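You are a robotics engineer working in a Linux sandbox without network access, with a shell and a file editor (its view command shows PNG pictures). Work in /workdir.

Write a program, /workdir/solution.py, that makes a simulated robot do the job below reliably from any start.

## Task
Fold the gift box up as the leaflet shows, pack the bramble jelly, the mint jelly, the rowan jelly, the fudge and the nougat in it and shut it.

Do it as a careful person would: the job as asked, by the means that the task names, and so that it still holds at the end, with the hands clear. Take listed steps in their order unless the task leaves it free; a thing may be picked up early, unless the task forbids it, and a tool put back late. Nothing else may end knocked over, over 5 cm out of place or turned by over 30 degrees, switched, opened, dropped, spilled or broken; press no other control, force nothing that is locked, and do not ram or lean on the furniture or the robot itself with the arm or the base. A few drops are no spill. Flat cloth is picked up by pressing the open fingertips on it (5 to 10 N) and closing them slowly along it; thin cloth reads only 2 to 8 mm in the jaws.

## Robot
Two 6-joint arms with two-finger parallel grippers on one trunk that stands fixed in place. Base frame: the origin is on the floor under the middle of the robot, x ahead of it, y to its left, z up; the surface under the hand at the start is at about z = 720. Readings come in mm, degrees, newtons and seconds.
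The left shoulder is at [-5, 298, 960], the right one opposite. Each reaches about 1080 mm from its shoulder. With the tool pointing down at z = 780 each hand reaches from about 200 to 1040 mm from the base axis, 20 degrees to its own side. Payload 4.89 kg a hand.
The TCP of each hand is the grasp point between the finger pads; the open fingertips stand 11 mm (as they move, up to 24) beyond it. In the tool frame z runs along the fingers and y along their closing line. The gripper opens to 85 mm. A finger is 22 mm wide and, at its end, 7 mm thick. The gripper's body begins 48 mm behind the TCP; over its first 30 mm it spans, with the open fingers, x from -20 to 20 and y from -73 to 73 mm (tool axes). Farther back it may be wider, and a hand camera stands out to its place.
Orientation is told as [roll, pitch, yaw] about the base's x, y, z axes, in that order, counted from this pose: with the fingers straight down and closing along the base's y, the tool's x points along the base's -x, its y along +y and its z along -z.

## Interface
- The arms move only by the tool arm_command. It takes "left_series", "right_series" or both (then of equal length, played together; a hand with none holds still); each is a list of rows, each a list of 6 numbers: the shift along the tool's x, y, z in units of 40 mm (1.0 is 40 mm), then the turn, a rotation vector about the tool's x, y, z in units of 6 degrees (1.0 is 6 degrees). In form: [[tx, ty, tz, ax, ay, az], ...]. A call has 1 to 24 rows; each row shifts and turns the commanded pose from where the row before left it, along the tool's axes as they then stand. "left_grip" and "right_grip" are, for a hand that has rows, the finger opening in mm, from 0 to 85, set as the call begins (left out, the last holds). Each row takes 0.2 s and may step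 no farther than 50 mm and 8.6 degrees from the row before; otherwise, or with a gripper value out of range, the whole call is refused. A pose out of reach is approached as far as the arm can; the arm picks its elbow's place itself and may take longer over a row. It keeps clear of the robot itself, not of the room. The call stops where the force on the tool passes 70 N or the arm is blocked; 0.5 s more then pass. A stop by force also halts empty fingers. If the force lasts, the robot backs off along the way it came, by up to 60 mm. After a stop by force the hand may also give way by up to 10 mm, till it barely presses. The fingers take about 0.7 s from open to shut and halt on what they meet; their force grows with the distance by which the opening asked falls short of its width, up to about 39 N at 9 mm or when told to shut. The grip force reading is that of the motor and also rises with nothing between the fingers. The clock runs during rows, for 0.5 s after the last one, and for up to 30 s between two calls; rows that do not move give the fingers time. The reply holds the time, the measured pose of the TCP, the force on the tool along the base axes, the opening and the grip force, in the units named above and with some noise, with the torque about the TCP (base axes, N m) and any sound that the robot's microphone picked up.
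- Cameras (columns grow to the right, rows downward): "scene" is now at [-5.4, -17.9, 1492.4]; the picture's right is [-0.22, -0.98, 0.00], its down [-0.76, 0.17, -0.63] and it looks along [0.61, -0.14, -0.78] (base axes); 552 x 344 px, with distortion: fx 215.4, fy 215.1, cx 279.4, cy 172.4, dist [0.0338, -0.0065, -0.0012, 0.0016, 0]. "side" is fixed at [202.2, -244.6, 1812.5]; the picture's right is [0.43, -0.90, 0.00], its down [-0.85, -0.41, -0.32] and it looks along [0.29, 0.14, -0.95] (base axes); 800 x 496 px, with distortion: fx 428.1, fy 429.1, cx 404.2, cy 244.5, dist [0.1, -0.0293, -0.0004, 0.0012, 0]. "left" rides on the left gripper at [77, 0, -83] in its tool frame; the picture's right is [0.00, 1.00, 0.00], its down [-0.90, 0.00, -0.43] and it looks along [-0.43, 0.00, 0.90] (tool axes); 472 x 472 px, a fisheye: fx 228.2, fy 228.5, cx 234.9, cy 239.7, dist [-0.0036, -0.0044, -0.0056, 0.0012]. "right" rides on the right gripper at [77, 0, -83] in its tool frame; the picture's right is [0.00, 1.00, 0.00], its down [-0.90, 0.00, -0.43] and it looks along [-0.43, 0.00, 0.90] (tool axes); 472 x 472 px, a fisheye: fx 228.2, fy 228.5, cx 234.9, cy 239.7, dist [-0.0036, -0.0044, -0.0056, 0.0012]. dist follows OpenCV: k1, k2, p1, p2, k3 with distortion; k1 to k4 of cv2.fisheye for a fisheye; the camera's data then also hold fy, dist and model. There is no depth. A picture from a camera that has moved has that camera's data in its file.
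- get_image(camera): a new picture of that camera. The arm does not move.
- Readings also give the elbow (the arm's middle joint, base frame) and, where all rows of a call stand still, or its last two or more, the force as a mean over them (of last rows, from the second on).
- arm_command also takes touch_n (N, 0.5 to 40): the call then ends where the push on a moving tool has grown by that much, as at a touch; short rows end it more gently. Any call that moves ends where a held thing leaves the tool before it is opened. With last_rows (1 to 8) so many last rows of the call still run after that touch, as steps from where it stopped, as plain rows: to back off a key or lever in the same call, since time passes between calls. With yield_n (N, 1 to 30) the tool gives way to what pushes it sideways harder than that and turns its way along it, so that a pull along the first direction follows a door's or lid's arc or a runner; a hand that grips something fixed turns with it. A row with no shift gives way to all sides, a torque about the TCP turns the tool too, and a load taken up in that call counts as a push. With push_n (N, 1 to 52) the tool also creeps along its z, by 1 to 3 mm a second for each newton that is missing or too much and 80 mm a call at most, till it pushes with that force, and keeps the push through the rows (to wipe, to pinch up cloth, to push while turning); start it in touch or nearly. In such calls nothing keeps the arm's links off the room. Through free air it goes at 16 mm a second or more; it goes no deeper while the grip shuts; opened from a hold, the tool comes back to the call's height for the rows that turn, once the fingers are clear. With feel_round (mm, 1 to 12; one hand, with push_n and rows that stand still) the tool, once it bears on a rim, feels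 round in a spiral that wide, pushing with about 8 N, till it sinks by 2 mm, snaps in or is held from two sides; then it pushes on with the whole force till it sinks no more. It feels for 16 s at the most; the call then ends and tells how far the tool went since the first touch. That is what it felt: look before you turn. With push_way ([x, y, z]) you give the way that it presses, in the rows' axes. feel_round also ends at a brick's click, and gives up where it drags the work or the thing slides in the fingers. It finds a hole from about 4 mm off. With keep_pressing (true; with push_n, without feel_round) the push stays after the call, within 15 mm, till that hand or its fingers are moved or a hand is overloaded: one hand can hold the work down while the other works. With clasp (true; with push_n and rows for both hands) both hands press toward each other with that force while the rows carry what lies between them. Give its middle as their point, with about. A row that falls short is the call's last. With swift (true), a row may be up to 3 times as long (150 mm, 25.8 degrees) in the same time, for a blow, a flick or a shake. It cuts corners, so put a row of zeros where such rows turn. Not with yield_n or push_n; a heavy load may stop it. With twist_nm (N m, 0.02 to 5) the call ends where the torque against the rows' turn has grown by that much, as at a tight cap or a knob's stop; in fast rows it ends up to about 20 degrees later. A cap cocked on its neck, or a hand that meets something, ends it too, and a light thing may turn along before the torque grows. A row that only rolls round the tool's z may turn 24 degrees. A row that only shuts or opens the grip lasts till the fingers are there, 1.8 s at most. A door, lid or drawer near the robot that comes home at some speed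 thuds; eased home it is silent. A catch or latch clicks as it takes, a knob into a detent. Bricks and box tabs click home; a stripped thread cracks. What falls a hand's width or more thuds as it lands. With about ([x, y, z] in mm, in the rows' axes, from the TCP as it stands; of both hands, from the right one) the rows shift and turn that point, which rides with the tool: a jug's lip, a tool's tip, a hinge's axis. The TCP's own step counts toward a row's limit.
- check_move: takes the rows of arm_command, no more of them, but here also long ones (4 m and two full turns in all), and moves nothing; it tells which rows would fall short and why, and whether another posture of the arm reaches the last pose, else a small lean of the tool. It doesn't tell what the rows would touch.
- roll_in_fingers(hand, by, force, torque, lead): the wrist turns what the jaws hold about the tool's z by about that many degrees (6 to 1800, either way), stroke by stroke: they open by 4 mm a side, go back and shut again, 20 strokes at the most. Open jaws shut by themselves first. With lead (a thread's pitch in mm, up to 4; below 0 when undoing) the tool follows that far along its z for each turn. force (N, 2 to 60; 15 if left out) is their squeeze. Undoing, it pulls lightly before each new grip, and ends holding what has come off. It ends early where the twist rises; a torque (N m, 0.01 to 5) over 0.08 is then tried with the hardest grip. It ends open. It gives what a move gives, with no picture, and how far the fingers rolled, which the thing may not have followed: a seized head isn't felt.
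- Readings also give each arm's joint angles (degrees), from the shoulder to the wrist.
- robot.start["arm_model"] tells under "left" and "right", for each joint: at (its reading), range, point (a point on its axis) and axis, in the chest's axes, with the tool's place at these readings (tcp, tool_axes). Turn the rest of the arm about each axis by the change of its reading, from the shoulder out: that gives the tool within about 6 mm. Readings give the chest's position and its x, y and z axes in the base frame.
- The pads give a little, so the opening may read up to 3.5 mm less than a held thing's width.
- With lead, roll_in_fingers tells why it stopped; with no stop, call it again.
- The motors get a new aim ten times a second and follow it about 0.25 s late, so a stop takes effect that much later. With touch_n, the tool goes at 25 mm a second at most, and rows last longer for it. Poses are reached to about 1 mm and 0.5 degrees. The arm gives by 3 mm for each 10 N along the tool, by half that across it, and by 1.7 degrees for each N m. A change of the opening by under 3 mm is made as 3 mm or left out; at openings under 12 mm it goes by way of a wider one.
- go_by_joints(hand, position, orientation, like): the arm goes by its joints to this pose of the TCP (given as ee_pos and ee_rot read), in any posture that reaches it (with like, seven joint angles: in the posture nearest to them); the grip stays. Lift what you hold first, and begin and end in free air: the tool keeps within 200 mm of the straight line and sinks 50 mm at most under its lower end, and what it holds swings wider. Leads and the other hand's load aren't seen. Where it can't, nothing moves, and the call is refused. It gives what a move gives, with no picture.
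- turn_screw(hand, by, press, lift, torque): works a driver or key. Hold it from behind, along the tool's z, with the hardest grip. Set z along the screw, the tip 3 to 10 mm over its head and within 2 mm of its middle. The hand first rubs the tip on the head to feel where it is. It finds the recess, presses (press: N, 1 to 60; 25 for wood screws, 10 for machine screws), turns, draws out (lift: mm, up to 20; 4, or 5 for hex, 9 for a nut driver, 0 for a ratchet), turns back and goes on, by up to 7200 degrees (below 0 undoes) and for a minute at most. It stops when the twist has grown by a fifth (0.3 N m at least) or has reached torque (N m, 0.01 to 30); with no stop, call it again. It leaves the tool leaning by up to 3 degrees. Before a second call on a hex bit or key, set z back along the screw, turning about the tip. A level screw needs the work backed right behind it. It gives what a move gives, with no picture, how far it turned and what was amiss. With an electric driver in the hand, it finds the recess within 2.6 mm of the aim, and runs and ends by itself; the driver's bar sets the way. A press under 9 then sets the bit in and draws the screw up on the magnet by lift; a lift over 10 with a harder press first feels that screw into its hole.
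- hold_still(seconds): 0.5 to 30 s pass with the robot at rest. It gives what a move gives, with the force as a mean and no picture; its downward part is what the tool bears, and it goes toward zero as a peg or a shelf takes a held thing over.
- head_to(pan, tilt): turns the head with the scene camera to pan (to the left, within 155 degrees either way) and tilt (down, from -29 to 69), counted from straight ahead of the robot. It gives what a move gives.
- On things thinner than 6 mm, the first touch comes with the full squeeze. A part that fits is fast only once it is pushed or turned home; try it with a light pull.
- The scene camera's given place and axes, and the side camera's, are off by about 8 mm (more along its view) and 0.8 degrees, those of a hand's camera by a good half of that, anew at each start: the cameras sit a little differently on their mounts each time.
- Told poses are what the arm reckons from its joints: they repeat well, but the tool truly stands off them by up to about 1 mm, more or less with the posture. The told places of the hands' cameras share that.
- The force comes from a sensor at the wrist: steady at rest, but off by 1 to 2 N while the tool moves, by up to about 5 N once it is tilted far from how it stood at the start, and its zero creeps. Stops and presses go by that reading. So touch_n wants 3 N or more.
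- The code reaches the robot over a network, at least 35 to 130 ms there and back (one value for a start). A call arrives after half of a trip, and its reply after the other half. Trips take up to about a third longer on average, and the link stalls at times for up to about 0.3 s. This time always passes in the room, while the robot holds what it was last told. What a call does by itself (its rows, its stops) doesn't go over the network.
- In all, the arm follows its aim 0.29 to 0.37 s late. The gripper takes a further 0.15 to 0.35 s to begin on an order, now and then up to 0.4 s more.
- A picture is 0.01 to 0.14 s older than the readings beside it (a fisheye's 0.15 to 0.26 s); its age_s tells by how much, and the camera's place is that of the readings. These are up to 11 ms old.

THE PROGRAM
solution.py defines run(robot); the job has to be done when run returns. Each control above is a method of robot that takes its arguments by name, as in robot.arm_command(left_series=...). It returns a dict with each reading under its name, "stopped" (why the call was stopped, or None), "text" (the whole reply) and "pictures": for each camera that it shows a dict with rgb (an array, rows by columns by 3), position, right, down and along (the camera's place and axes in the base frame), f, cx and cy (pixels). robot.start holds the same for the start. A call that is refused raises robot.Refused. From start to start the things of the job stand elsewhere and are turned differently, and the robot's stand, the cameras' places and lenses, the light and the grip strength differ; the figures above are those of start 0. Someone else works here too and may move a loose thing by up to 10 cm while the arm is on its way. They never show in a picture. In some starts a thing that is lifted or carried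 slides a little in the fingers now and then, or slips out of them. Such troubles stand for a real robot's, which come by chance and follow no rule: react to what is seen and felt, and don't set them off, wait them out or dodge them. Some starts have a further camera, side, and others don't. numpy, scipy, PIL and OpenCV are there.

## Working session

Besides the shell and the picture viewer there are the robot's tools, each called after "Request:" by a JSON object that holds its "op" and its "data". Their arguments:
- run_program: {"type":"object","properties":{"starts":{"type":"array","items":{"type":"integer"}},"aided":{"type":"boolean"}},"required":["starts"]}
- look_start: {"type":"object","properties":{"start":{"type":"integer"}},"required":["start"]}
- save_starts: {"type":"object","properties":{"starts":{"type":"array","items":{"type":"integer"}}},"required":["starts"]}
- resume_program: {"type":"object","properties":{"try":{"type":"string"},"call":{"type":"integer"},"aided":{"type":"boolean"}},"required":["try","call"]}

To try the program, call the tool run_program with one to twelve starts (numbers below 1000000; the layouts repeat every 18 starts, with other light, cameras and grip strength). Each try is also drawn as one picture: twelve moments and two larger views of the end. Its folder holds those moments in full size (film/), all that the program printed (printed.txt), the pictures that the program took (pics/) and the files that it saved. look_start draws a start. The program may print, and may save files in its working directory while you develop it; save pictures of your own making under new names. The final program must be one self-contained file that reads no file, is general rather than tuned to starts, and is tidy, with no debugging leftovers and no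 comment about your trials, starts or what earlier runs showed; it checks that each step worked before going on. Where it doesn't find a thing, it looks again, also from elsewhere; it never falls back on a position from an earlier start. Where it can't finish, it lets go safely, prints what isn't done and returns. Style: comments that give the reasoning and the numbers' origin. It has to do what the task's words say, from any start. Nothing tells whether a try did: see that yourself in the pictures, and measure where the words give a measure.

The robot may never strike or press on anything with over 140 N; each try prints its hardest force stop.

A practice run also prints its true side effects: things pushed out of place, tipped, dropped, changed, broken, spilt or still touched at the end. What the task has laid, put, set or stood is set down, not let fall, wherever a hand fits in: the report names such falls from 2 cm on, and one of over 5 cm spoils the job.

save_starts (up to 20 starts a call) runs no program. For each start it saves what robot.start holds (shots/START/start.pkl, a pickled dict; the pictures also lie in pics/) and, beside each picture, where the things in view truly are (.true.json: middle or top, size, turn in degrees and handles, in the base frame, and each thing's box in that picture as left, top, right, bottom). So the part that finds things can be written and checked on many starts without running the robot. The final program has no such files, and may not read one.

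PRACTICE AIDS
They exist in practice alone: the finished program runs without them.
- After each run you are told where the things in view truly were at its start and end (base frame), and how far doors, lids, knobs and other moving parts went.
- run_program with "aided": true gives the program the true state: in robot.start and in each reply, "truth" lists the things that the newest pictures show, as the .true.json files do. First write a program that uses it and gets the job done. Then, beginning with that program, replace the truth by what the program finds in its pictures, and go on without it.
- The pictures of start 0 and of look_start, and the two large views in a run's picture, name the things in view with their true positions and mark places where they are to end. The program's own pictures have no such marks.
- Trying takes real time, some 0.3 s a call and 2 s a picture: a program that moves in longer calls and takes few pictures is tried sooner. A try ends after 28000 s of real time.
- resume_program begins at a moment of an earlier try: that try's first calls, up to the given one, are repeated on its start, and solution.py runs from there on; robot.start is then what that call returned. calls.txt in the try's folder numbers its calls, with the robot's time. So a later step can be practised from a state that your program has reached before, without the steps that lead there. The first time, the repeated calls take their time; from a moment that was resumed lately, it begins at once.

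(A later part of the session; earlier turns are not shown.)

View /workdir/pics/m0.png

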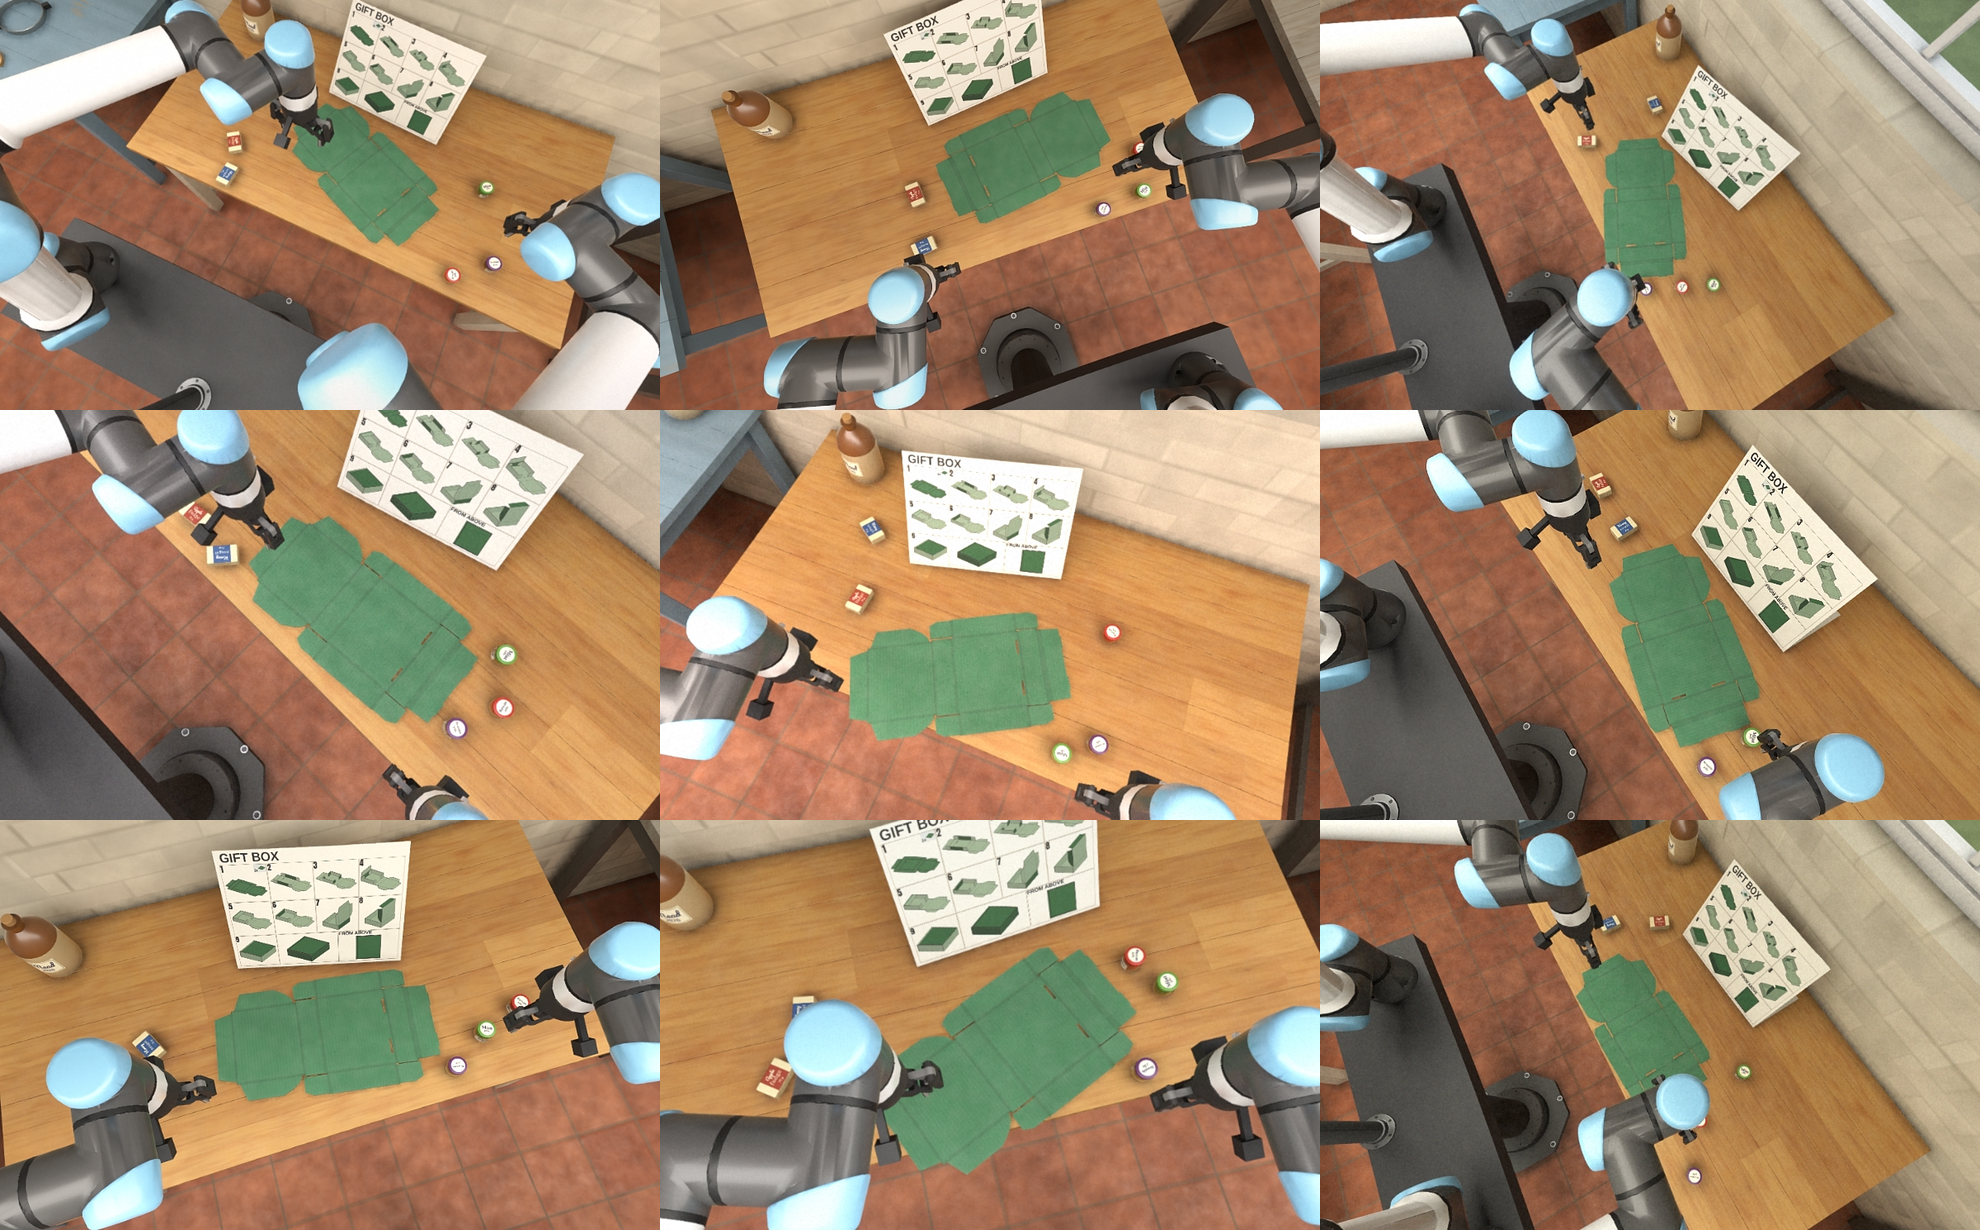

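View /workdir/pics/m1.png

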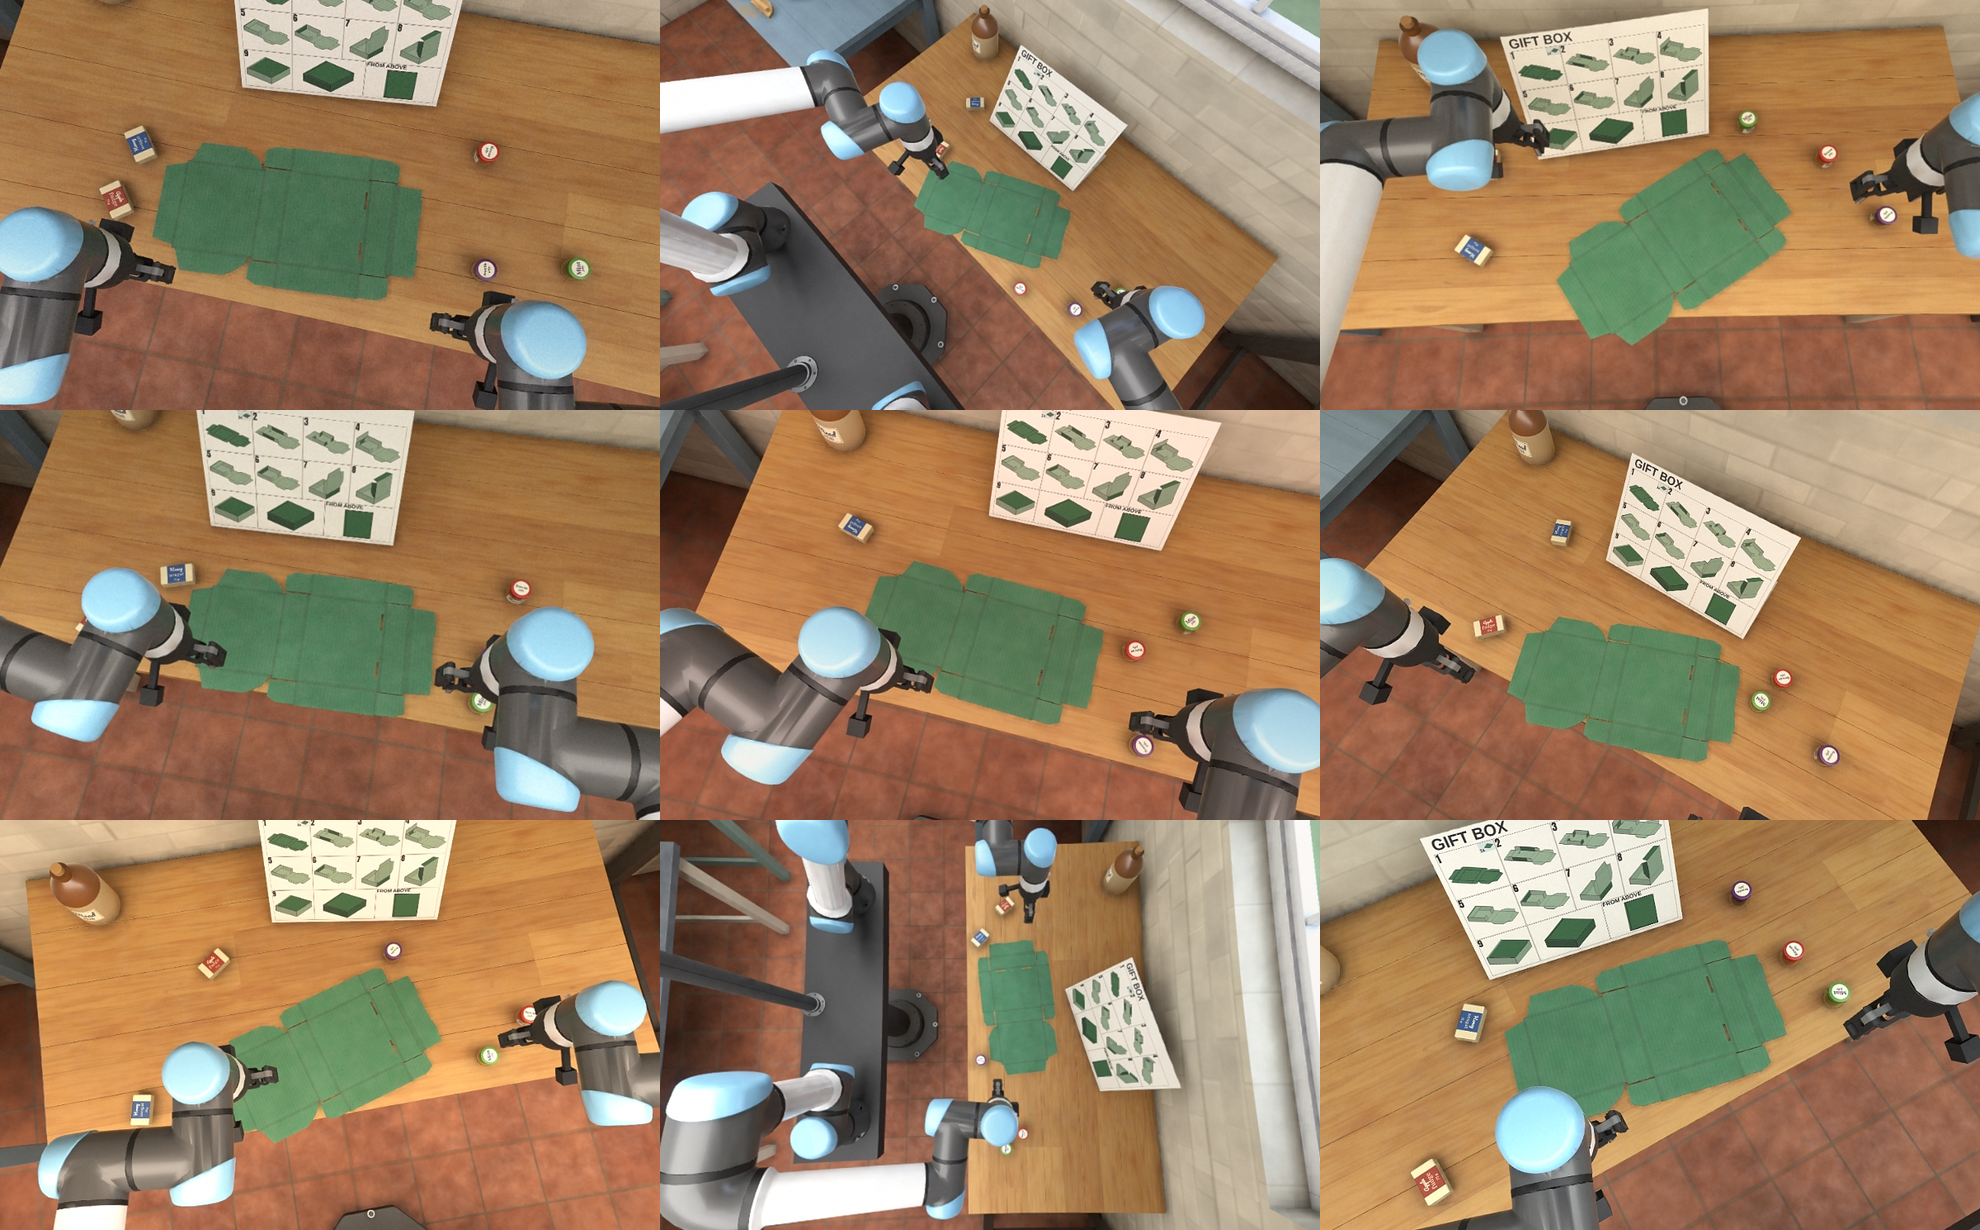

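```bash
mkdir -p /workdir/dev; cd /workdir; cat > dev/lib0.py <<'EOF'
import numpy as np, cv2, pickle, math
from scipy.spatial.transform import Rotation as Rot
np.set_printoptions(precision=1, suppress=True, linewidth=200)
R0 = np.diag([-1., 1., -1.])
def rpy(r): return Rot.from_euler('xyz', r, degrees=True).as_matrix() @ R0
def to_rpy(R): return Rot.from_matrix(R @ R0).as_euler('xyz', degrees=True)
def rot(axis, deg):
    a = np.asarray(axis, float); return Rot.from_rotvec(a/np.linalg.norm(a)*math.radians(deg)).as_matrix()
def T(p, R):
    M = np.eye(4); M[:3,:3] = R; M[:3,3] = p; return M
def unit(v):
    v = np.asarray(v, float); return v/np.linalg.norm(v)
def axes(z, y=None, x=None):
    z = unit(z)
    if y is not None:
        y = np.asarray(y,float); y = unit(y - z*(y@z)); x = np.cross(y, z)
    else:
        x = np.asarray(x,float); x = unit(x - z*(x@z)); y = np.cross(z, x)
    return np.column_stack([x, y, z])
def between(A, B, s):
    rv = Rot.from_matrix(A[:3,:3].T @ B[:3,:3]).as_rotvec()
    return T(A[:3,3]*(1-s) + B[:3,3]*s, A[:3,:3] @ Rot.from_rotvec(rv*s).as_matrix())
def gap(A, B):
    return np.linalg.norm(A[:3,3]-B[:3,3]), math.degrees(Rot.from_matrix(A[:3,:3].T @ B[:3,:3]).magnitude())
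def row(A, B):
    return [float(v) for v in np.r_[A[:3,:3].T @ (B[:3,3]-A[:3,3])/40, np.degrees(Rot.from_matrix(A[:3,:3].T @ B[:3,:3]).as_rotvec())/6]]
HANDS = ('left', 'right')
class Bot:
    def __init__(s, robot):
        s.r = robot; s.last = robot.start; s.n = 0
        s.cmd = {h: s.pose(h) for h in HANDS}
    def pose(s, h): return T(s.last[h+'_ee_pos'], rpy(s.last[h+'_ee_rot']))
    def force(s, h): return np.array(s.last[h+'_ft_force'])
    def go(s, left=None, right=None, step=40., turn=8., show=None, **kw):
        paths = {h: (p if isinstance(p, list) else [p]) for h, p in (('left', left), ('right', right)) if p is not None}
        n = max(len(p) for p in paths.values())
        for h in paths: paths[h] = [s.cmd[h]] + paths[h] + [paths[h][-1]]*(n-len(paths[h]))
        dense = {h: [] for h in paths}
        for i in range(n):
            k = 1
            for p in paths.values():
                d, a = gap(p[i], p[i+1]); k = max(k, math.ceil(d/step-1e-6), math.ceil(a/turn-1e-6))
            for h, p in paths.items(): dense[h] += [between(p[i], p[i+1], (j+1)/k) for j in range(k)]
        N = len(next(iter(dense.values())))
        for i in range(0, N, 24):
            args = dict(kw)
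            for h, p in dense.items():
                seq = [s.cmd[h]] + p[i:i+24]
                args[h+'_series'] = [row(a, b) for a, b in zip(seq, seq[1:])]
            s.last = s.r.arm_command(**args); s.n += 1
            for h, p in dense.items(): s.cmd[h] = p[i:i+24][-1]
            if s.last['stopped']:
                print('STOPPED', s.last['stopped'])
                for h in dense: s.cmd[h] = s.pose(h)
                break
        if show is not None: s.show(show, list(paths))
        return s.last
    def show(s, tag, hands=HANDS):
        for h in hands:
            P = s.pose(h)
            print(f'[{s.n}] t={s.last["time_s"]:.1f}', tag, h, 'p', P[:3,3], 'err', P[:3,3]-s.cmd[h][:3,3], '%.1f' % gap(P, s.cmd[h])[1], 'F', s.force(h), 'w', s.last[h+'_grip_width'], 'q', np.array(s.last[h+'_joint angles']).round().astype(int))
    def pic(s, cam):
        r = s.r.get_image(camera=cam); s.n += 1
        s.last = {**s.last, **r}
        return r['pictures'][cam]
EOF
cat > dev/e1.py <<'EOF'
def run(robot):
    b = Bot(robot)
    b.show('start')
    # leaflet close-ups
    for k,(y,z) in enumerate([(250,900),(90,900),(90,840),(250,840)]):
        R = axes([0.9,0.13,-0.1], y=[-0.14,1,0])
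        r = b.go(left=T([720+(y-160)*-0.14,y-30,z+70], R), show='leaf')
        if k==0: print(r['text'], list(r.keys()), list(r['pictures'].keys()))
        b.pic('left')
    b.go(left=T([620,100,1000],R0), show='up')
    b.go(left=T([620,80,850],R0), show='up')
    b.pic('left')
    b.go(left=T([660,-80,850],R0), show='up', left_grip=0)
    r=b.pic('left')
    print(b.last['text'])
    b.go(left=T([630,-29,765],R0), show='above')
    r=b.go(left=T([630,-29,735],R0), step=3, touch_n=4, show='touch')
    print(r['text'])
    b.go(left=b.cmd['left'], show='still')
    b.go(left=T(b.cmd['left'][:3,3]+[0,0,20],R0), show='up20')
    b.pic('left'); b.pic('side')
EOF
cat dev/lib0.py dev/e1.py > solution.py; python3 -m pip list 2>/dev/null | head -50
```

```text
(no output)
```

Request:
{"op": "run_program", "data": {"starts": [11], "aided": true}}

```text
start 11: the program ran to its end; ended at 21 s after 19 calls; force stops 0; side effects: none; picture: runs/002_start11/film.png
truly, at the start (base frame, mm): gift box middle [630.0, -29.0, 721.0], turned 32.0 degrees; bramble jelly middle [634.0, -435.0, 741.0], turned 129.0 degrees; gift box inside top [629.0, -27.0, 723.0], turned 32.0 degrees; mint jelly middle [882.0, -152.0, 741.0], turned -57.0 degrees; rowan jelly middle [786.0, -329.0, 741.0], turned -51.0 degrees; fudge middle [788.0, 468.0, 732.0], turned -179.0 degrees; nougat middle [582.0, 486.0, 732.0], turned 58.0 degrees; gift box left front ear middle [586.0, -189.0, 721.0], turned to -0.0 degrees (shut 90.0, open 0.0); gift box right lid wing middle [607.0, 219.0, 721.0], turned to 0.0 degrees (shut 90.0, open 0.0); gift box inner wall middle [720.0, -173.0, 721.0], turned to -0.0 degrees (shut 90.0, open 0.0); leaflet middle [928.0, 161.0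, 853.0], turned -82.0 degrees; gift box wall top middle [705.0, -148.0, 721.0], turned to -0.0 degrees (shut 90.0, open 0.0); gift box right back ear middle [674.0, 131.0, 721.0], turned to 0.0 degrees (shut 90.0, open 0.0); gift box front wall middle [690.0, -124.0, 721.0], turned to -0.0 degrees (shut 90.0, open 0.0); gift box left side middle [526.0, -94.0, 721.0], turned to 0.0 degrees (shut 90.0, open 0.0); gift box lid middle [514.0, 157.0, 721.0], turned to -0.0 degrees (shut 90.0, open 0.0)
truly, at the end (base frame, mm): gift box middle [630.0, -29.0, 722.0], turned 32.0 degrees; bramble jelly middle [634.0, -435.0, 741.0], turned 129.0 degrees; gift box inside top [629.0, -27.0, 723.0], turned 32.0 degrees; mint jelly middle [882.0, -152.0, 741.0], turned -57.0 degrees; rowan jelly middle [786.0, -329.0, 741.0], turned -51.0 degrees; fudge middle [788.0, 468.0, 732.0], turned -179.0 degrees; nougat middle [582.0, 486.0, 732.0], turned 58.0 degrees; gift box front wall middle [690.0, -124.0, 721.0], turned to -0.0 degrees (shut 90.0, open 0.0); gift box back wall middle [570.0, 66.0, 722.0], turned to 0.0 degrees (shut 90.0, open 0.0); gift box right side middle [734.0, 36.0, 722.0], turned to 0.0 degrees (shut 90.0, open 0.0); gift box left side middle [526.0, -94.0, 722.0], turned to 0.0 degrees (shut 90.0, open 0.0); gift box wall top middle [705.0, -148.0, 721.0], turned to 0.0 degrees (shut 90.0, open 0.0); gift box right front ear middle [793.0, -59.0, 721.0], turned to -0.0 degrees (shut 90.0, open 0.0); gift box left front ear middle [586.0, -189.0, 722.0], turned to -0.0 degrees (shut 90.0, open 0.0); gift box right back ear middle [674.0, 131.0, 722.0], turned to 0.0 degrees (shut 90.0, open 0.0); gift box left back ear middle [467.0, 1.0, 722.0],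 turned to 0.0 degrees (shut 90.0, open 0.0)
truly, parts that move: gift box left front ear turns from 90 (shut) to 0 (open) degrees: -0 at the start, -0 to -0 on the way, -0 at the end; gift box right lid wing turns from 90 (shut) to 0 (open) degrees: 0 at the start, 0 to 0 on the way, 0 at the end; gift box inner wall turns from 90 (shut) to 0 (open) degrees: -0 at the start, -0 to -0 on the way, -0 at the end; gift box wall top turns from 90 (shut) to 0 (open) degrees: -0 at the start, -0 to -0 on the way, 0 at the end; gift box right back ear turns from 90 (shut) to 0 (open) degrees: 0 at the start, 0 to 0 on the way, 0 at the end; gift box front wall turns from 90 (shut) to 0 (open) degrees: -0 at the start, -0 to -0 on the way, -0 at the end; gift box left side turns from 90 (shut) to 0 (open) degrees: 0 at the start, 0 to 0 on the way, 0 at the end; gift box lid turns from 90 (shut) to 0 (open) degrees: -0 at the start, -0 to -0 on the way, -0 at the end
', 'right_joint angles', 'right_elbow', "left joints allow a turn about the tool's z of", 'chest position', 'chest axes', 'head pan, tilt', 'truth', 'pictures'] []
[3] t=5.7 leaf left p [730.1  60.4 969.8] err [ 0.3  0.4 -0.2] 0.2 F [3.8 2.4 2.4] w 85.1 q [ 29  52   0  94 228 127   5]
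[5] t=7.7 leaf left p [730.4  59.6 909.9] err [ 0.6 -0.4 -0.1] 0.2 F [4.1 2.3 2.8] w 85.1 q [ 29  59   0  92 233 127   5]
[7] t=9.5 leaf left p [707.4 219.9 910.3] err [ 0.  -0.1  0.3] 0.1 F [4.  1.6 1.7] w 85.1 q [ 13  53   0 112 248 111   2]
[9] t=12.4 up left p [ 620.3   99.9 1000.5] err [ 0.3 -0.1  0.5] 0.3 F [ 0.2  0.4 -0.6] w 85.1 q [ 18  22   0  85 107  90  18]
[10] t=13.9 up left p [620.3  79.5 849.9] err [ 0.3 -0.5 -0.1] 0.3 F [-0.2 -0.3 -0.1] w 85.1 q [ 20  32   0  94 126  90  20]
[12] t=15.7 up left p [660.1 -80.6 849.7] err [ 0.1 -0.6 -0.3] 0.3 F [-0.1  0.5 -0.1] w 0.0 q [ 30  47   0  67 114  90  30]
taken
[14] t=17.1 above left p [630.4 -29.2 765.3] err [ 0.4 -0.2  0.3] 0.2 F [-0.1 -0.3 -0.4] w 0.0 q [ 28  46   0  82 129  90  28]
STOPPED stopped in row 8 (left hand): the force on the tool changed by as much as was asked; the commanded pose now lies on the row's line, as far along as the tool got
[15] t=19.4 touch left p [630.8 -29.  746.8] err [0. 0. 0.] 0.0 F [ 0.1 -0.2  0.5] w 0.0 q [ 28  48   0  83 131  90  28]
time_s: 19.4
left_ee_pos: [630.8, -29.0, 746.8]
left_ee_rot: [0.0, -0.1, 0.1]
left_ft_force: [0.1, -0.2, 0.5]
left_torque: [0.02, -0.01, 0.0]
left_grip_width: 0.0
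left_gripper_force: 14.4
left_joint angles: [27.6, 48.0, 0.0, 82.7, 130.8, 90.0, 27.7]
left_elbow: [337.0, 267.9, 1244.0]
right_ee_pos: [604.9, -327.4, 983.9]
right_ee_rot: [0.0, 0.0, 0.0]
right_ft_force: [0.3, 0.0, -0.1]
right_torque: [0.0, 0.02, 0.0]
right_grip_width: 85.1
right_gripper_force: 0.2
right_joint angles: [-4.4, 10.2, 0.0, 102.7, 112.9, 90.0, -4.4]
right_elbow: [135.0, -419.0, 1378.0]
left joints allow a turn about the tool's z of: [200.0, -140.0]
chest position: [-0.0, -0.1, 960.1]
chest axes: [[1.0, 0.0, 0.0], [0.0, 1.0, 0.0], [0.0, 0.0, 1.0]]
head pan, tilt: [4.9, 48.7]
stopped in row 8 (left hand): the force on the tool changed by as much as was asked; the commanded pose now lies on the row's line, as far along as the tool got
[16] t=20.3 still left p [630.7 -29.  746.8] err [-0.1  0.   0. ] 0.0 F [ 0.  -0.1  0.4] w 0.0 q [ 28  48   0  83 131  90  28]
[17] t=21.1 up20 left p [630.1 -28.9 766.9] err [-0.7  0.1  0.1] 0.1 F [ 0.4 -0.3 -0.7] w 0.0 q [ 28  46   0  82 129  90  28]
```

```bash
cd /workdir; ls runs runs/002_start11 runs/002_start11/*/; head -c 2500 runs/002_start11/printed.txt; cat runs/002_start11/calls.txt | cut -c1-200
```

```text
runs:
002_start11

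runs/002_start11:
calls.txt
film
film.png
pics
printed.txt
solution.py

runs/002_start11/film/:
00_0s.png
01_0s.png
02_6s.png
03_6s.png
04_6s.png
05_12s.png
06_12s.png
07_19s.png
08_19s.png
09_19s.png
10_21s.png
11_21s.png

runs/002_start11/pics/:
000_left.json
000_left.png
000_right.json
000_right.png
000_scene.json
000_scene.png
000_side.json
000_side.png
002_left.json
002_left.png
005_left.json
005_left.png
007_left.json
007_left.png
009_left.json
009_left.png
013_left.json
013_left.png
015_left.json
015_left.png
021_left.json
021_left.png
022_side.json
022_side.png
[0] t=0.0 start left p [708.4 336.4 987.8] err [0. 0. 0.] 0.0 F [0. 0. 0.] w 85.1 q [ -4  23   0  85 108  90  -4]
[0] t=0.0 start right p [ 604.8 -327.3  983.8] err [0. 0. 0.] 0.0 F [0. 0. 0.] w 85.1 q [ -4  10   0 103 113  90  -4]
[1] t=3.0 leaf left p [707.1 220.1 969.8] err [-0.3  0.1 -0.2] 0.1 F [4.  2.7 2.4] w 85.1 q [ 13  45   0 114 242 112   2]
time_s: 3.0
left_ee_pos: [707.1, 220.1, 969.8]
left_ee_rot: [1.0, -83.7, 7.3]
left_ft_force: [4.0, 2.7, 2.4]
left_torque: [-0.09, 0.36, -0.26]
left_grip_width: 85.1
left_gripper_force: 0.1
left_joint angles: [13.4, 44.6, 0.0, 114.1, 242.0, 111.6, 2.4]
left_elbow: [349.0, 344.0, 1262.1]
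right_ee_pos: [604.8, -327.3, 983.9]
right_ee_rot: [0.0, 0.0, 0.0]
right_ft_force: [0.0, 0.0, 0.1]
right_torque: [-0.01, -0.01, -0.01]
right_grip_width: 85.1
right_gripper_force: 0.1
right_joint angles: [-4.4, 10.2, 0.0, 102.7, 112.9, 90.0, -4.4]
right_elbow: [135.0, -419.0, 1378.0]
left joints allow a turn about the tool's z of: [170.0, -170.0]
chest position: [-0.0, -0.1, 960.1]
chest axes: [[1.0, -0.0001, 0.0], [0.0001, 1.0, -0.0001], [0.0, 0.0001, 1.0]]
head pan, tilt: [4.9, 48.7] ['stopped', 'text', 'time_s', 'left_ee_pos', 'left_ee_rot', 'left_ft_force', 'left_torque', 'left_grip_width', 'left_gripper_force', 'left_joint angles', 'left_elbow', 'right_ee_pos', 'right_ee_rot', 'right_ft_force', 'right_torque', 'right_grip_width', 'right_gripper_force', 'right_joint angles', 'right_elbow', "left joints allow a turn about the tool's z of", 'chest position', 'chest axes', 'head pan, tilt', 'truth', 'pictures'] []
[3] t=5.7 leaf left p [730.1  60.4 969.8] err [ 0.3  0.4 -0.2] 0.2 F [3.8 2.4 2.4] w 85.1 q [ 29  52   0  94 228 127   5]
[5] t=7.7 leaf left p [730.4  59.6 909.9] err [ 0.6 -0.4 -0.1] 0.2 F [4.1 2.3 2.8] w 85.1 q [ 29  59   0  92 233 127   5]
[7] t=9.5 leaf left p [707.4 219.9 910.3] err [ 0.  -0.1  0.3] 0.1 F [4.  1.6 1.7] w 85.1 q [ 13  53   0 112 248 111   2]
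[9] t=12.4 up left p [ 620.3   99.9 1000.5] err [ 0.3 -0.1  0.5] 0.3 F [ 0.2  0.4 -0.6] w 85.1 q [ 18  22   0  85 107  90  18]
[10] t=13.9 up left p [620.3  79.5 849.9] err [ 0.3 -0.5 -0.1] 0.3 F [-0.2 -0.3 -0.1] w 85.1 q [ 20  32   0  94 126  90  20]
[12] t=15.7 up left p [660.1 -80.6 849.7] err [ 0.1 -0.6 -0.3] 0.3 F [-0.1  0.5 -0.1] w 0.0 q [ 30  47   0  67 114  90  30]
taken
[14] t=17.1 above left p [630.4 -29.2 765.3] err [ 0.4 -0.2  0.3] 0.2 F [-0.1 -0.3 -0.4] w 0.0 q [ 28  46   0  82 129  90  28]
STOPPED stopped in row 8 (left hand): the force on the t1 3.0 s arm_command
2 3.1 s get_image
3 5.7 s arm_command
4 5.7 s get_image
5 7.7 s arm_command
6 7.8 s get_image
7 9.5 s arm_command
8 9.6 s get_image
9 12.4 s arm_command
10 13.9 s arm_command
11 14.0 s get_image
12 15.7 s arm_command
13 15.8 s get_image
14 17.1 s arm_command
15 19.4 s arm_command
16 20.3 s arm_command
17 21.1 s arm_command
18 21.2 s get_image
19 21.3 s get_image
```

View /workdir/runs/002_start11/film.png

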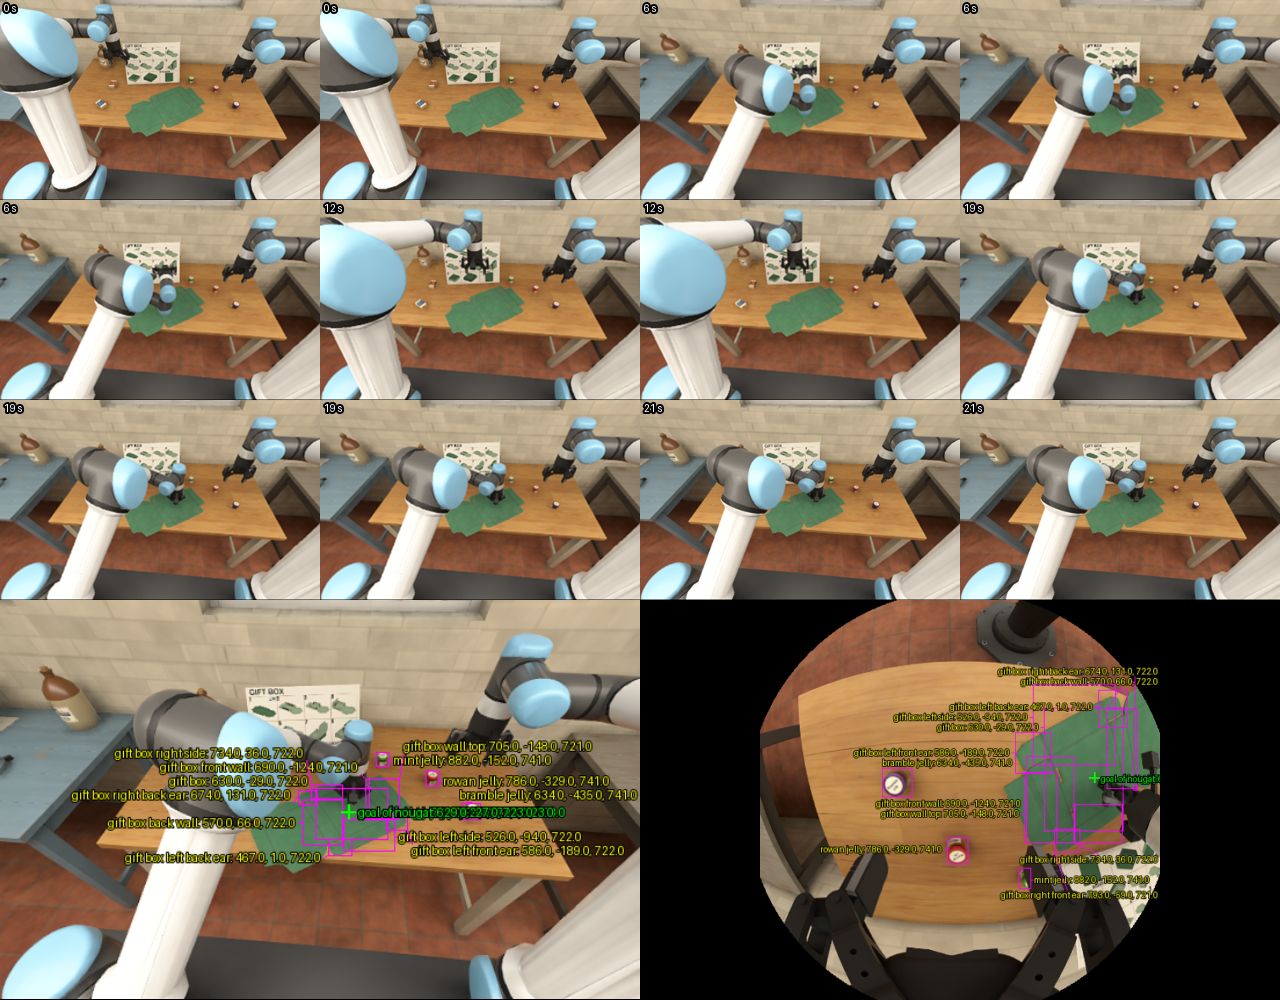

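```bash
cd /workdir; python3 -c "
from PIL import Image
M=Image.new('RGB',(1800,1500))
for i,n in enumerate(['002','005','009','007']):
    im=Image.open(f'runs/002_start11/pics/{n}_left.png').rotate(180).crop((56,100,416,400)).resize((900,750),Image.LANCZOS); M.paste(im,((i%2)*900,(i//2)*750))
M.save('pics/a.png')
M=Image.new('RGB',(1888,944))
for i,n in enumerate(['013','015']):
    im=Image.open(f'runs/002_start11/pics/{n}_left.png').resize((944,944),Image.LANCZOS); M.paste(im,(i*944,0))
M.save('pics/b.png')
"
```

```text
(no output)
```

View /workdir/pics/a.png

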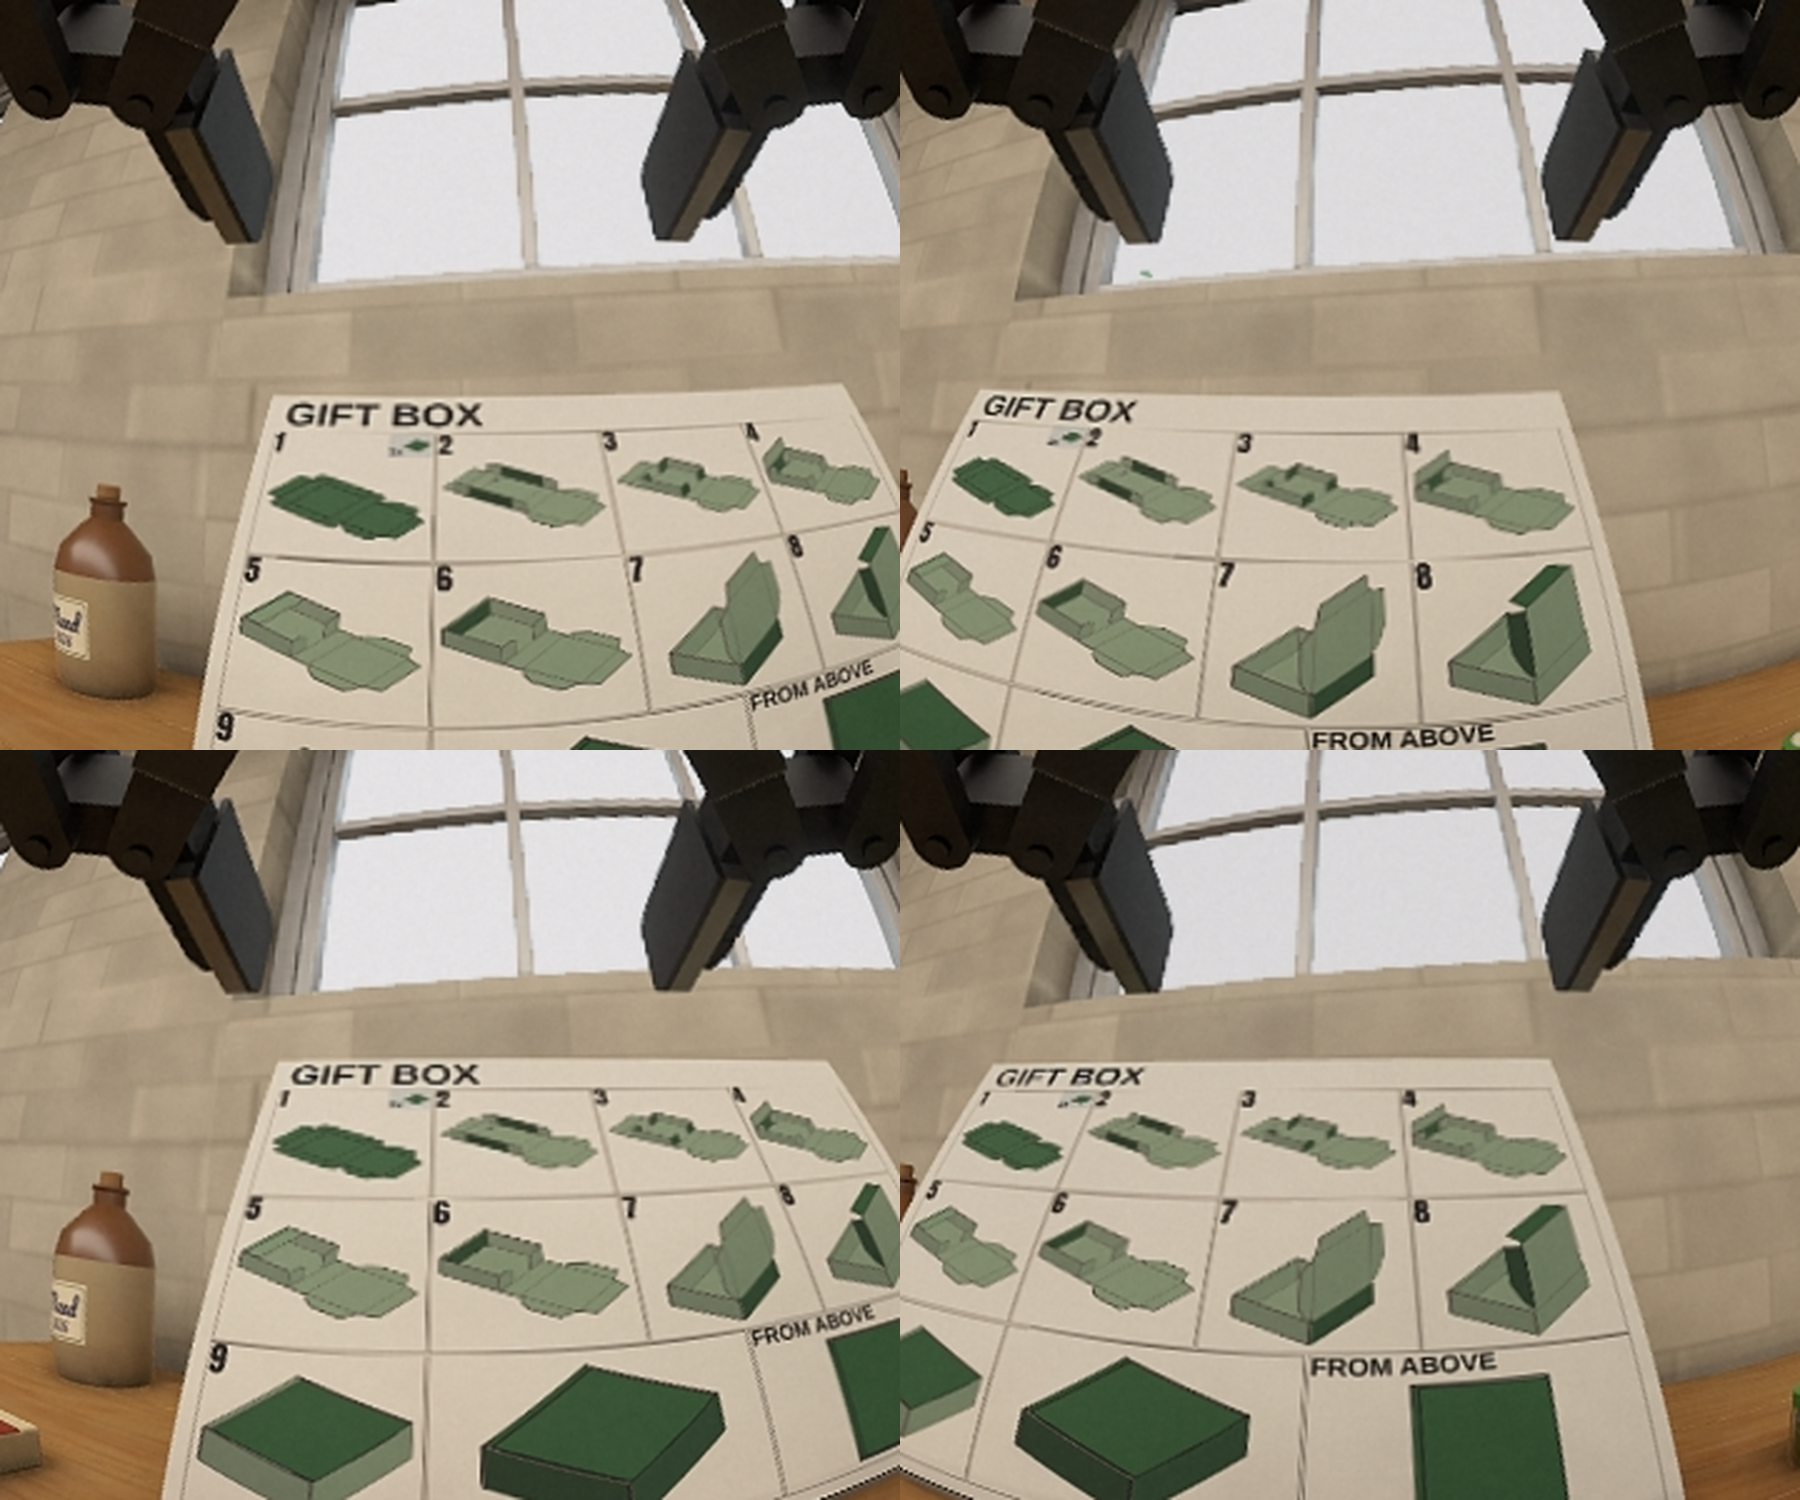

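View /workdir/pics/b.png

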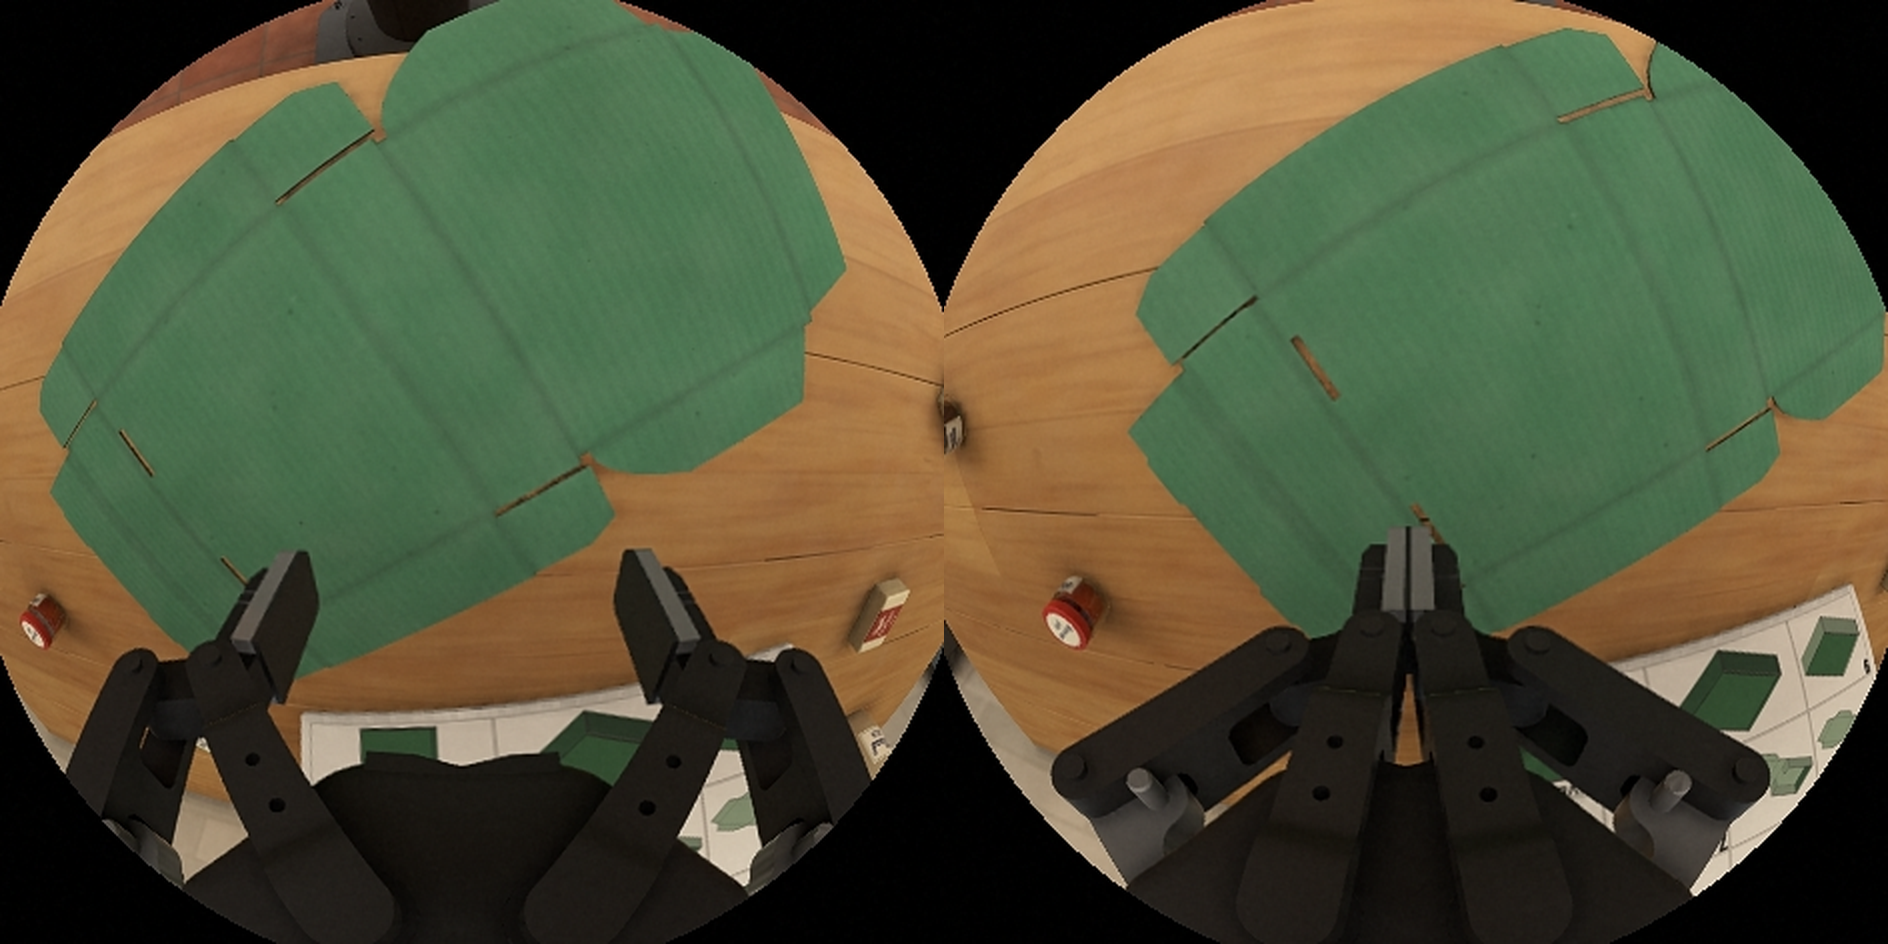

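```bash
cd /workdir; cat > dev/cam.py <<'EOF'
import numpy as np, cv2, json
def load(path):
    c = json.load(open(path+'.json')); c['rgb'] = cv2.imread(path+'.png')[:,:,::-1].copy()
    for k in ('position','right','down','along','dist'): c[k]=np.array(c[k],float)
    return c
def project(c, P):
    P = np.asarray(P,float); d = P - c['position']
    x,y,z = d@c['right'], d@c['down'], d@c['along']; k=c['dist']
    if c['model']=='fisheye':
        r = np.hypot(x,y); t = np.arctan2(r,z); t2=t*t
        s = t*(1+t2*(k[0]+t2*(k[1]+t2*(k[2]+t2*k[3]))))/np.maximum(r,1e-9); u,v = x*s,y*s
    else:
        x,y = x/z,y/z; r2=x*x+y*y; s=1+r2*(k[0]+r2*(k[1]+r2*k[4]))
        u = x*s+2*k[2]*x*y+k[3]*(r2+2*x*x); v=y*s+k[2]*(r2+2*y*y)+2*k[3]*x*y
    return np.stack([c['cx']+c['f']*u, c['cy']+c['fy']*v],-1)
EOF
python3 -c "
import sys; sys.path.insert(0,'dev')
from cam import *
a=np.radians(32); R=np.array([[np.cos(a),-np.sin(a),0],[np.sin(a),np.cos(a),0],[0,0,1]])
out=[]
s=3
X,Y=np.meshgrid(np.arange(-160,160,1/s),np.arange(360,-210,-1/s))
for n in ['013','015']:
    c=load(f'runs/002_start11/pics/{n}_left')
    P=np.stack([X,Y,0*X+3],-1)@R.T+[630,-29,720]
    uv=project(c,P).astype(np.float32)
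    im=cv2.remap(c['rgb'],uv[...,0],uv[...,1],cv2.INTER_CUBIC)
    for x in range(-150,160,50): cv2.line(im,((x+160)*s,0),((x+160)*s,2000),(255,255,255),1); cv2.putText(im,str(x),((x+160)*s,20),0,0.6,(255,255,0))
    for y in range(-200,360,50): cv2.line(im,(0,(360-y)*s),(2000,(360-y)*s),(255,255,255),1); cv2.putText(im,str(y),(0,(360-y)*s),0,0.6,(255,255,0))
    out.append(im)
cv2.imwrite('pics/a.png',np.hstack(out)[:,:,::-1])
"
cat > dev/aid.py <<'EOF'
def truth(b, cams=('side',), quiet=False):
    D = {}
    for c in cams:
        b.pic(c)
        for t in b.last.get('truth', []): D[t['name'].replace('gift box ', '')] = t
    if not quiet:
        print('   TRUTH', {k: t['now'] for k, t in D.items() if 'now' in t}, [(t['centre'], t['yaw'], t['tilt']) for k, t in D.items() if k == 'gift box'])
    return D
def box_frame(D):
    t = D['gift box']
    return T([t['centre'][0], t['centre'][1], 720.], rot([0,0,1], t['yaw']))
def tip(B, p, R, off=(0,0,24)):
    return B @ T(np.asarray(p,float) - R @ np.asarray(off,float), R)
EOF
cat > dev/e2.py <<'EOF'
def run(robot):
    b = Bot(robot)
    D = truth(b); B = box_frame(D)
    RL = rot([1,0,0], -30) @ R0
    RR = R0
    b.go(left=tip(B,[0,60,100],RL), right=tip(B,[-158,-30,100],RR), left_grip=0, right_grip=0, show='above')
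    b.go(left=tip(B,[0,60,15],RL), right=tip(B,[-158,-30,10],RR), show='above')
    b.go(right=tip(B,[-158,-30,-6],RR,(0,0,24))@T([12,0,0],np.eye(3)), step=2, touch_n=3, show='table')
    z0 = b.pose('right')[2,3]-24-720; print('z0', z0)
    b.go(left=tip(B,[0,60,0],RL), step=2, touch_n=4, show='touch')
    P = b.cmd['left'].copy(); P[2,3] -= 3
    b.go(left=P, show='press')
    off=(-11,0,24)
    b.go(right=tip(B,[-153,-30,z0+0.7],RR,off), show='at edge')
    for x in (-150,-149,-148,-147,-146):
        b.go(right=tip(B,[x,-30,z0+0.7],RR,off)); b.show(f'x={x}')
    b.pic('right')
    for a in (3,6,10,15,20,30,45,60,75):
        r=49.5
        b.go(right=tip(B,[-96.5-r*math.cos(math.radians(a)),-30,z0+0.7+r*math.sin(math.radians(a))*(1 if a<=20 else 0.6)],RR,off), step=2); b.show(f'a={a}')
        truth(b,('right',))
EOF
cat dev/lib0.py dev/aid.py dev/e2.py > solution.py
```

```text
(no output)
```

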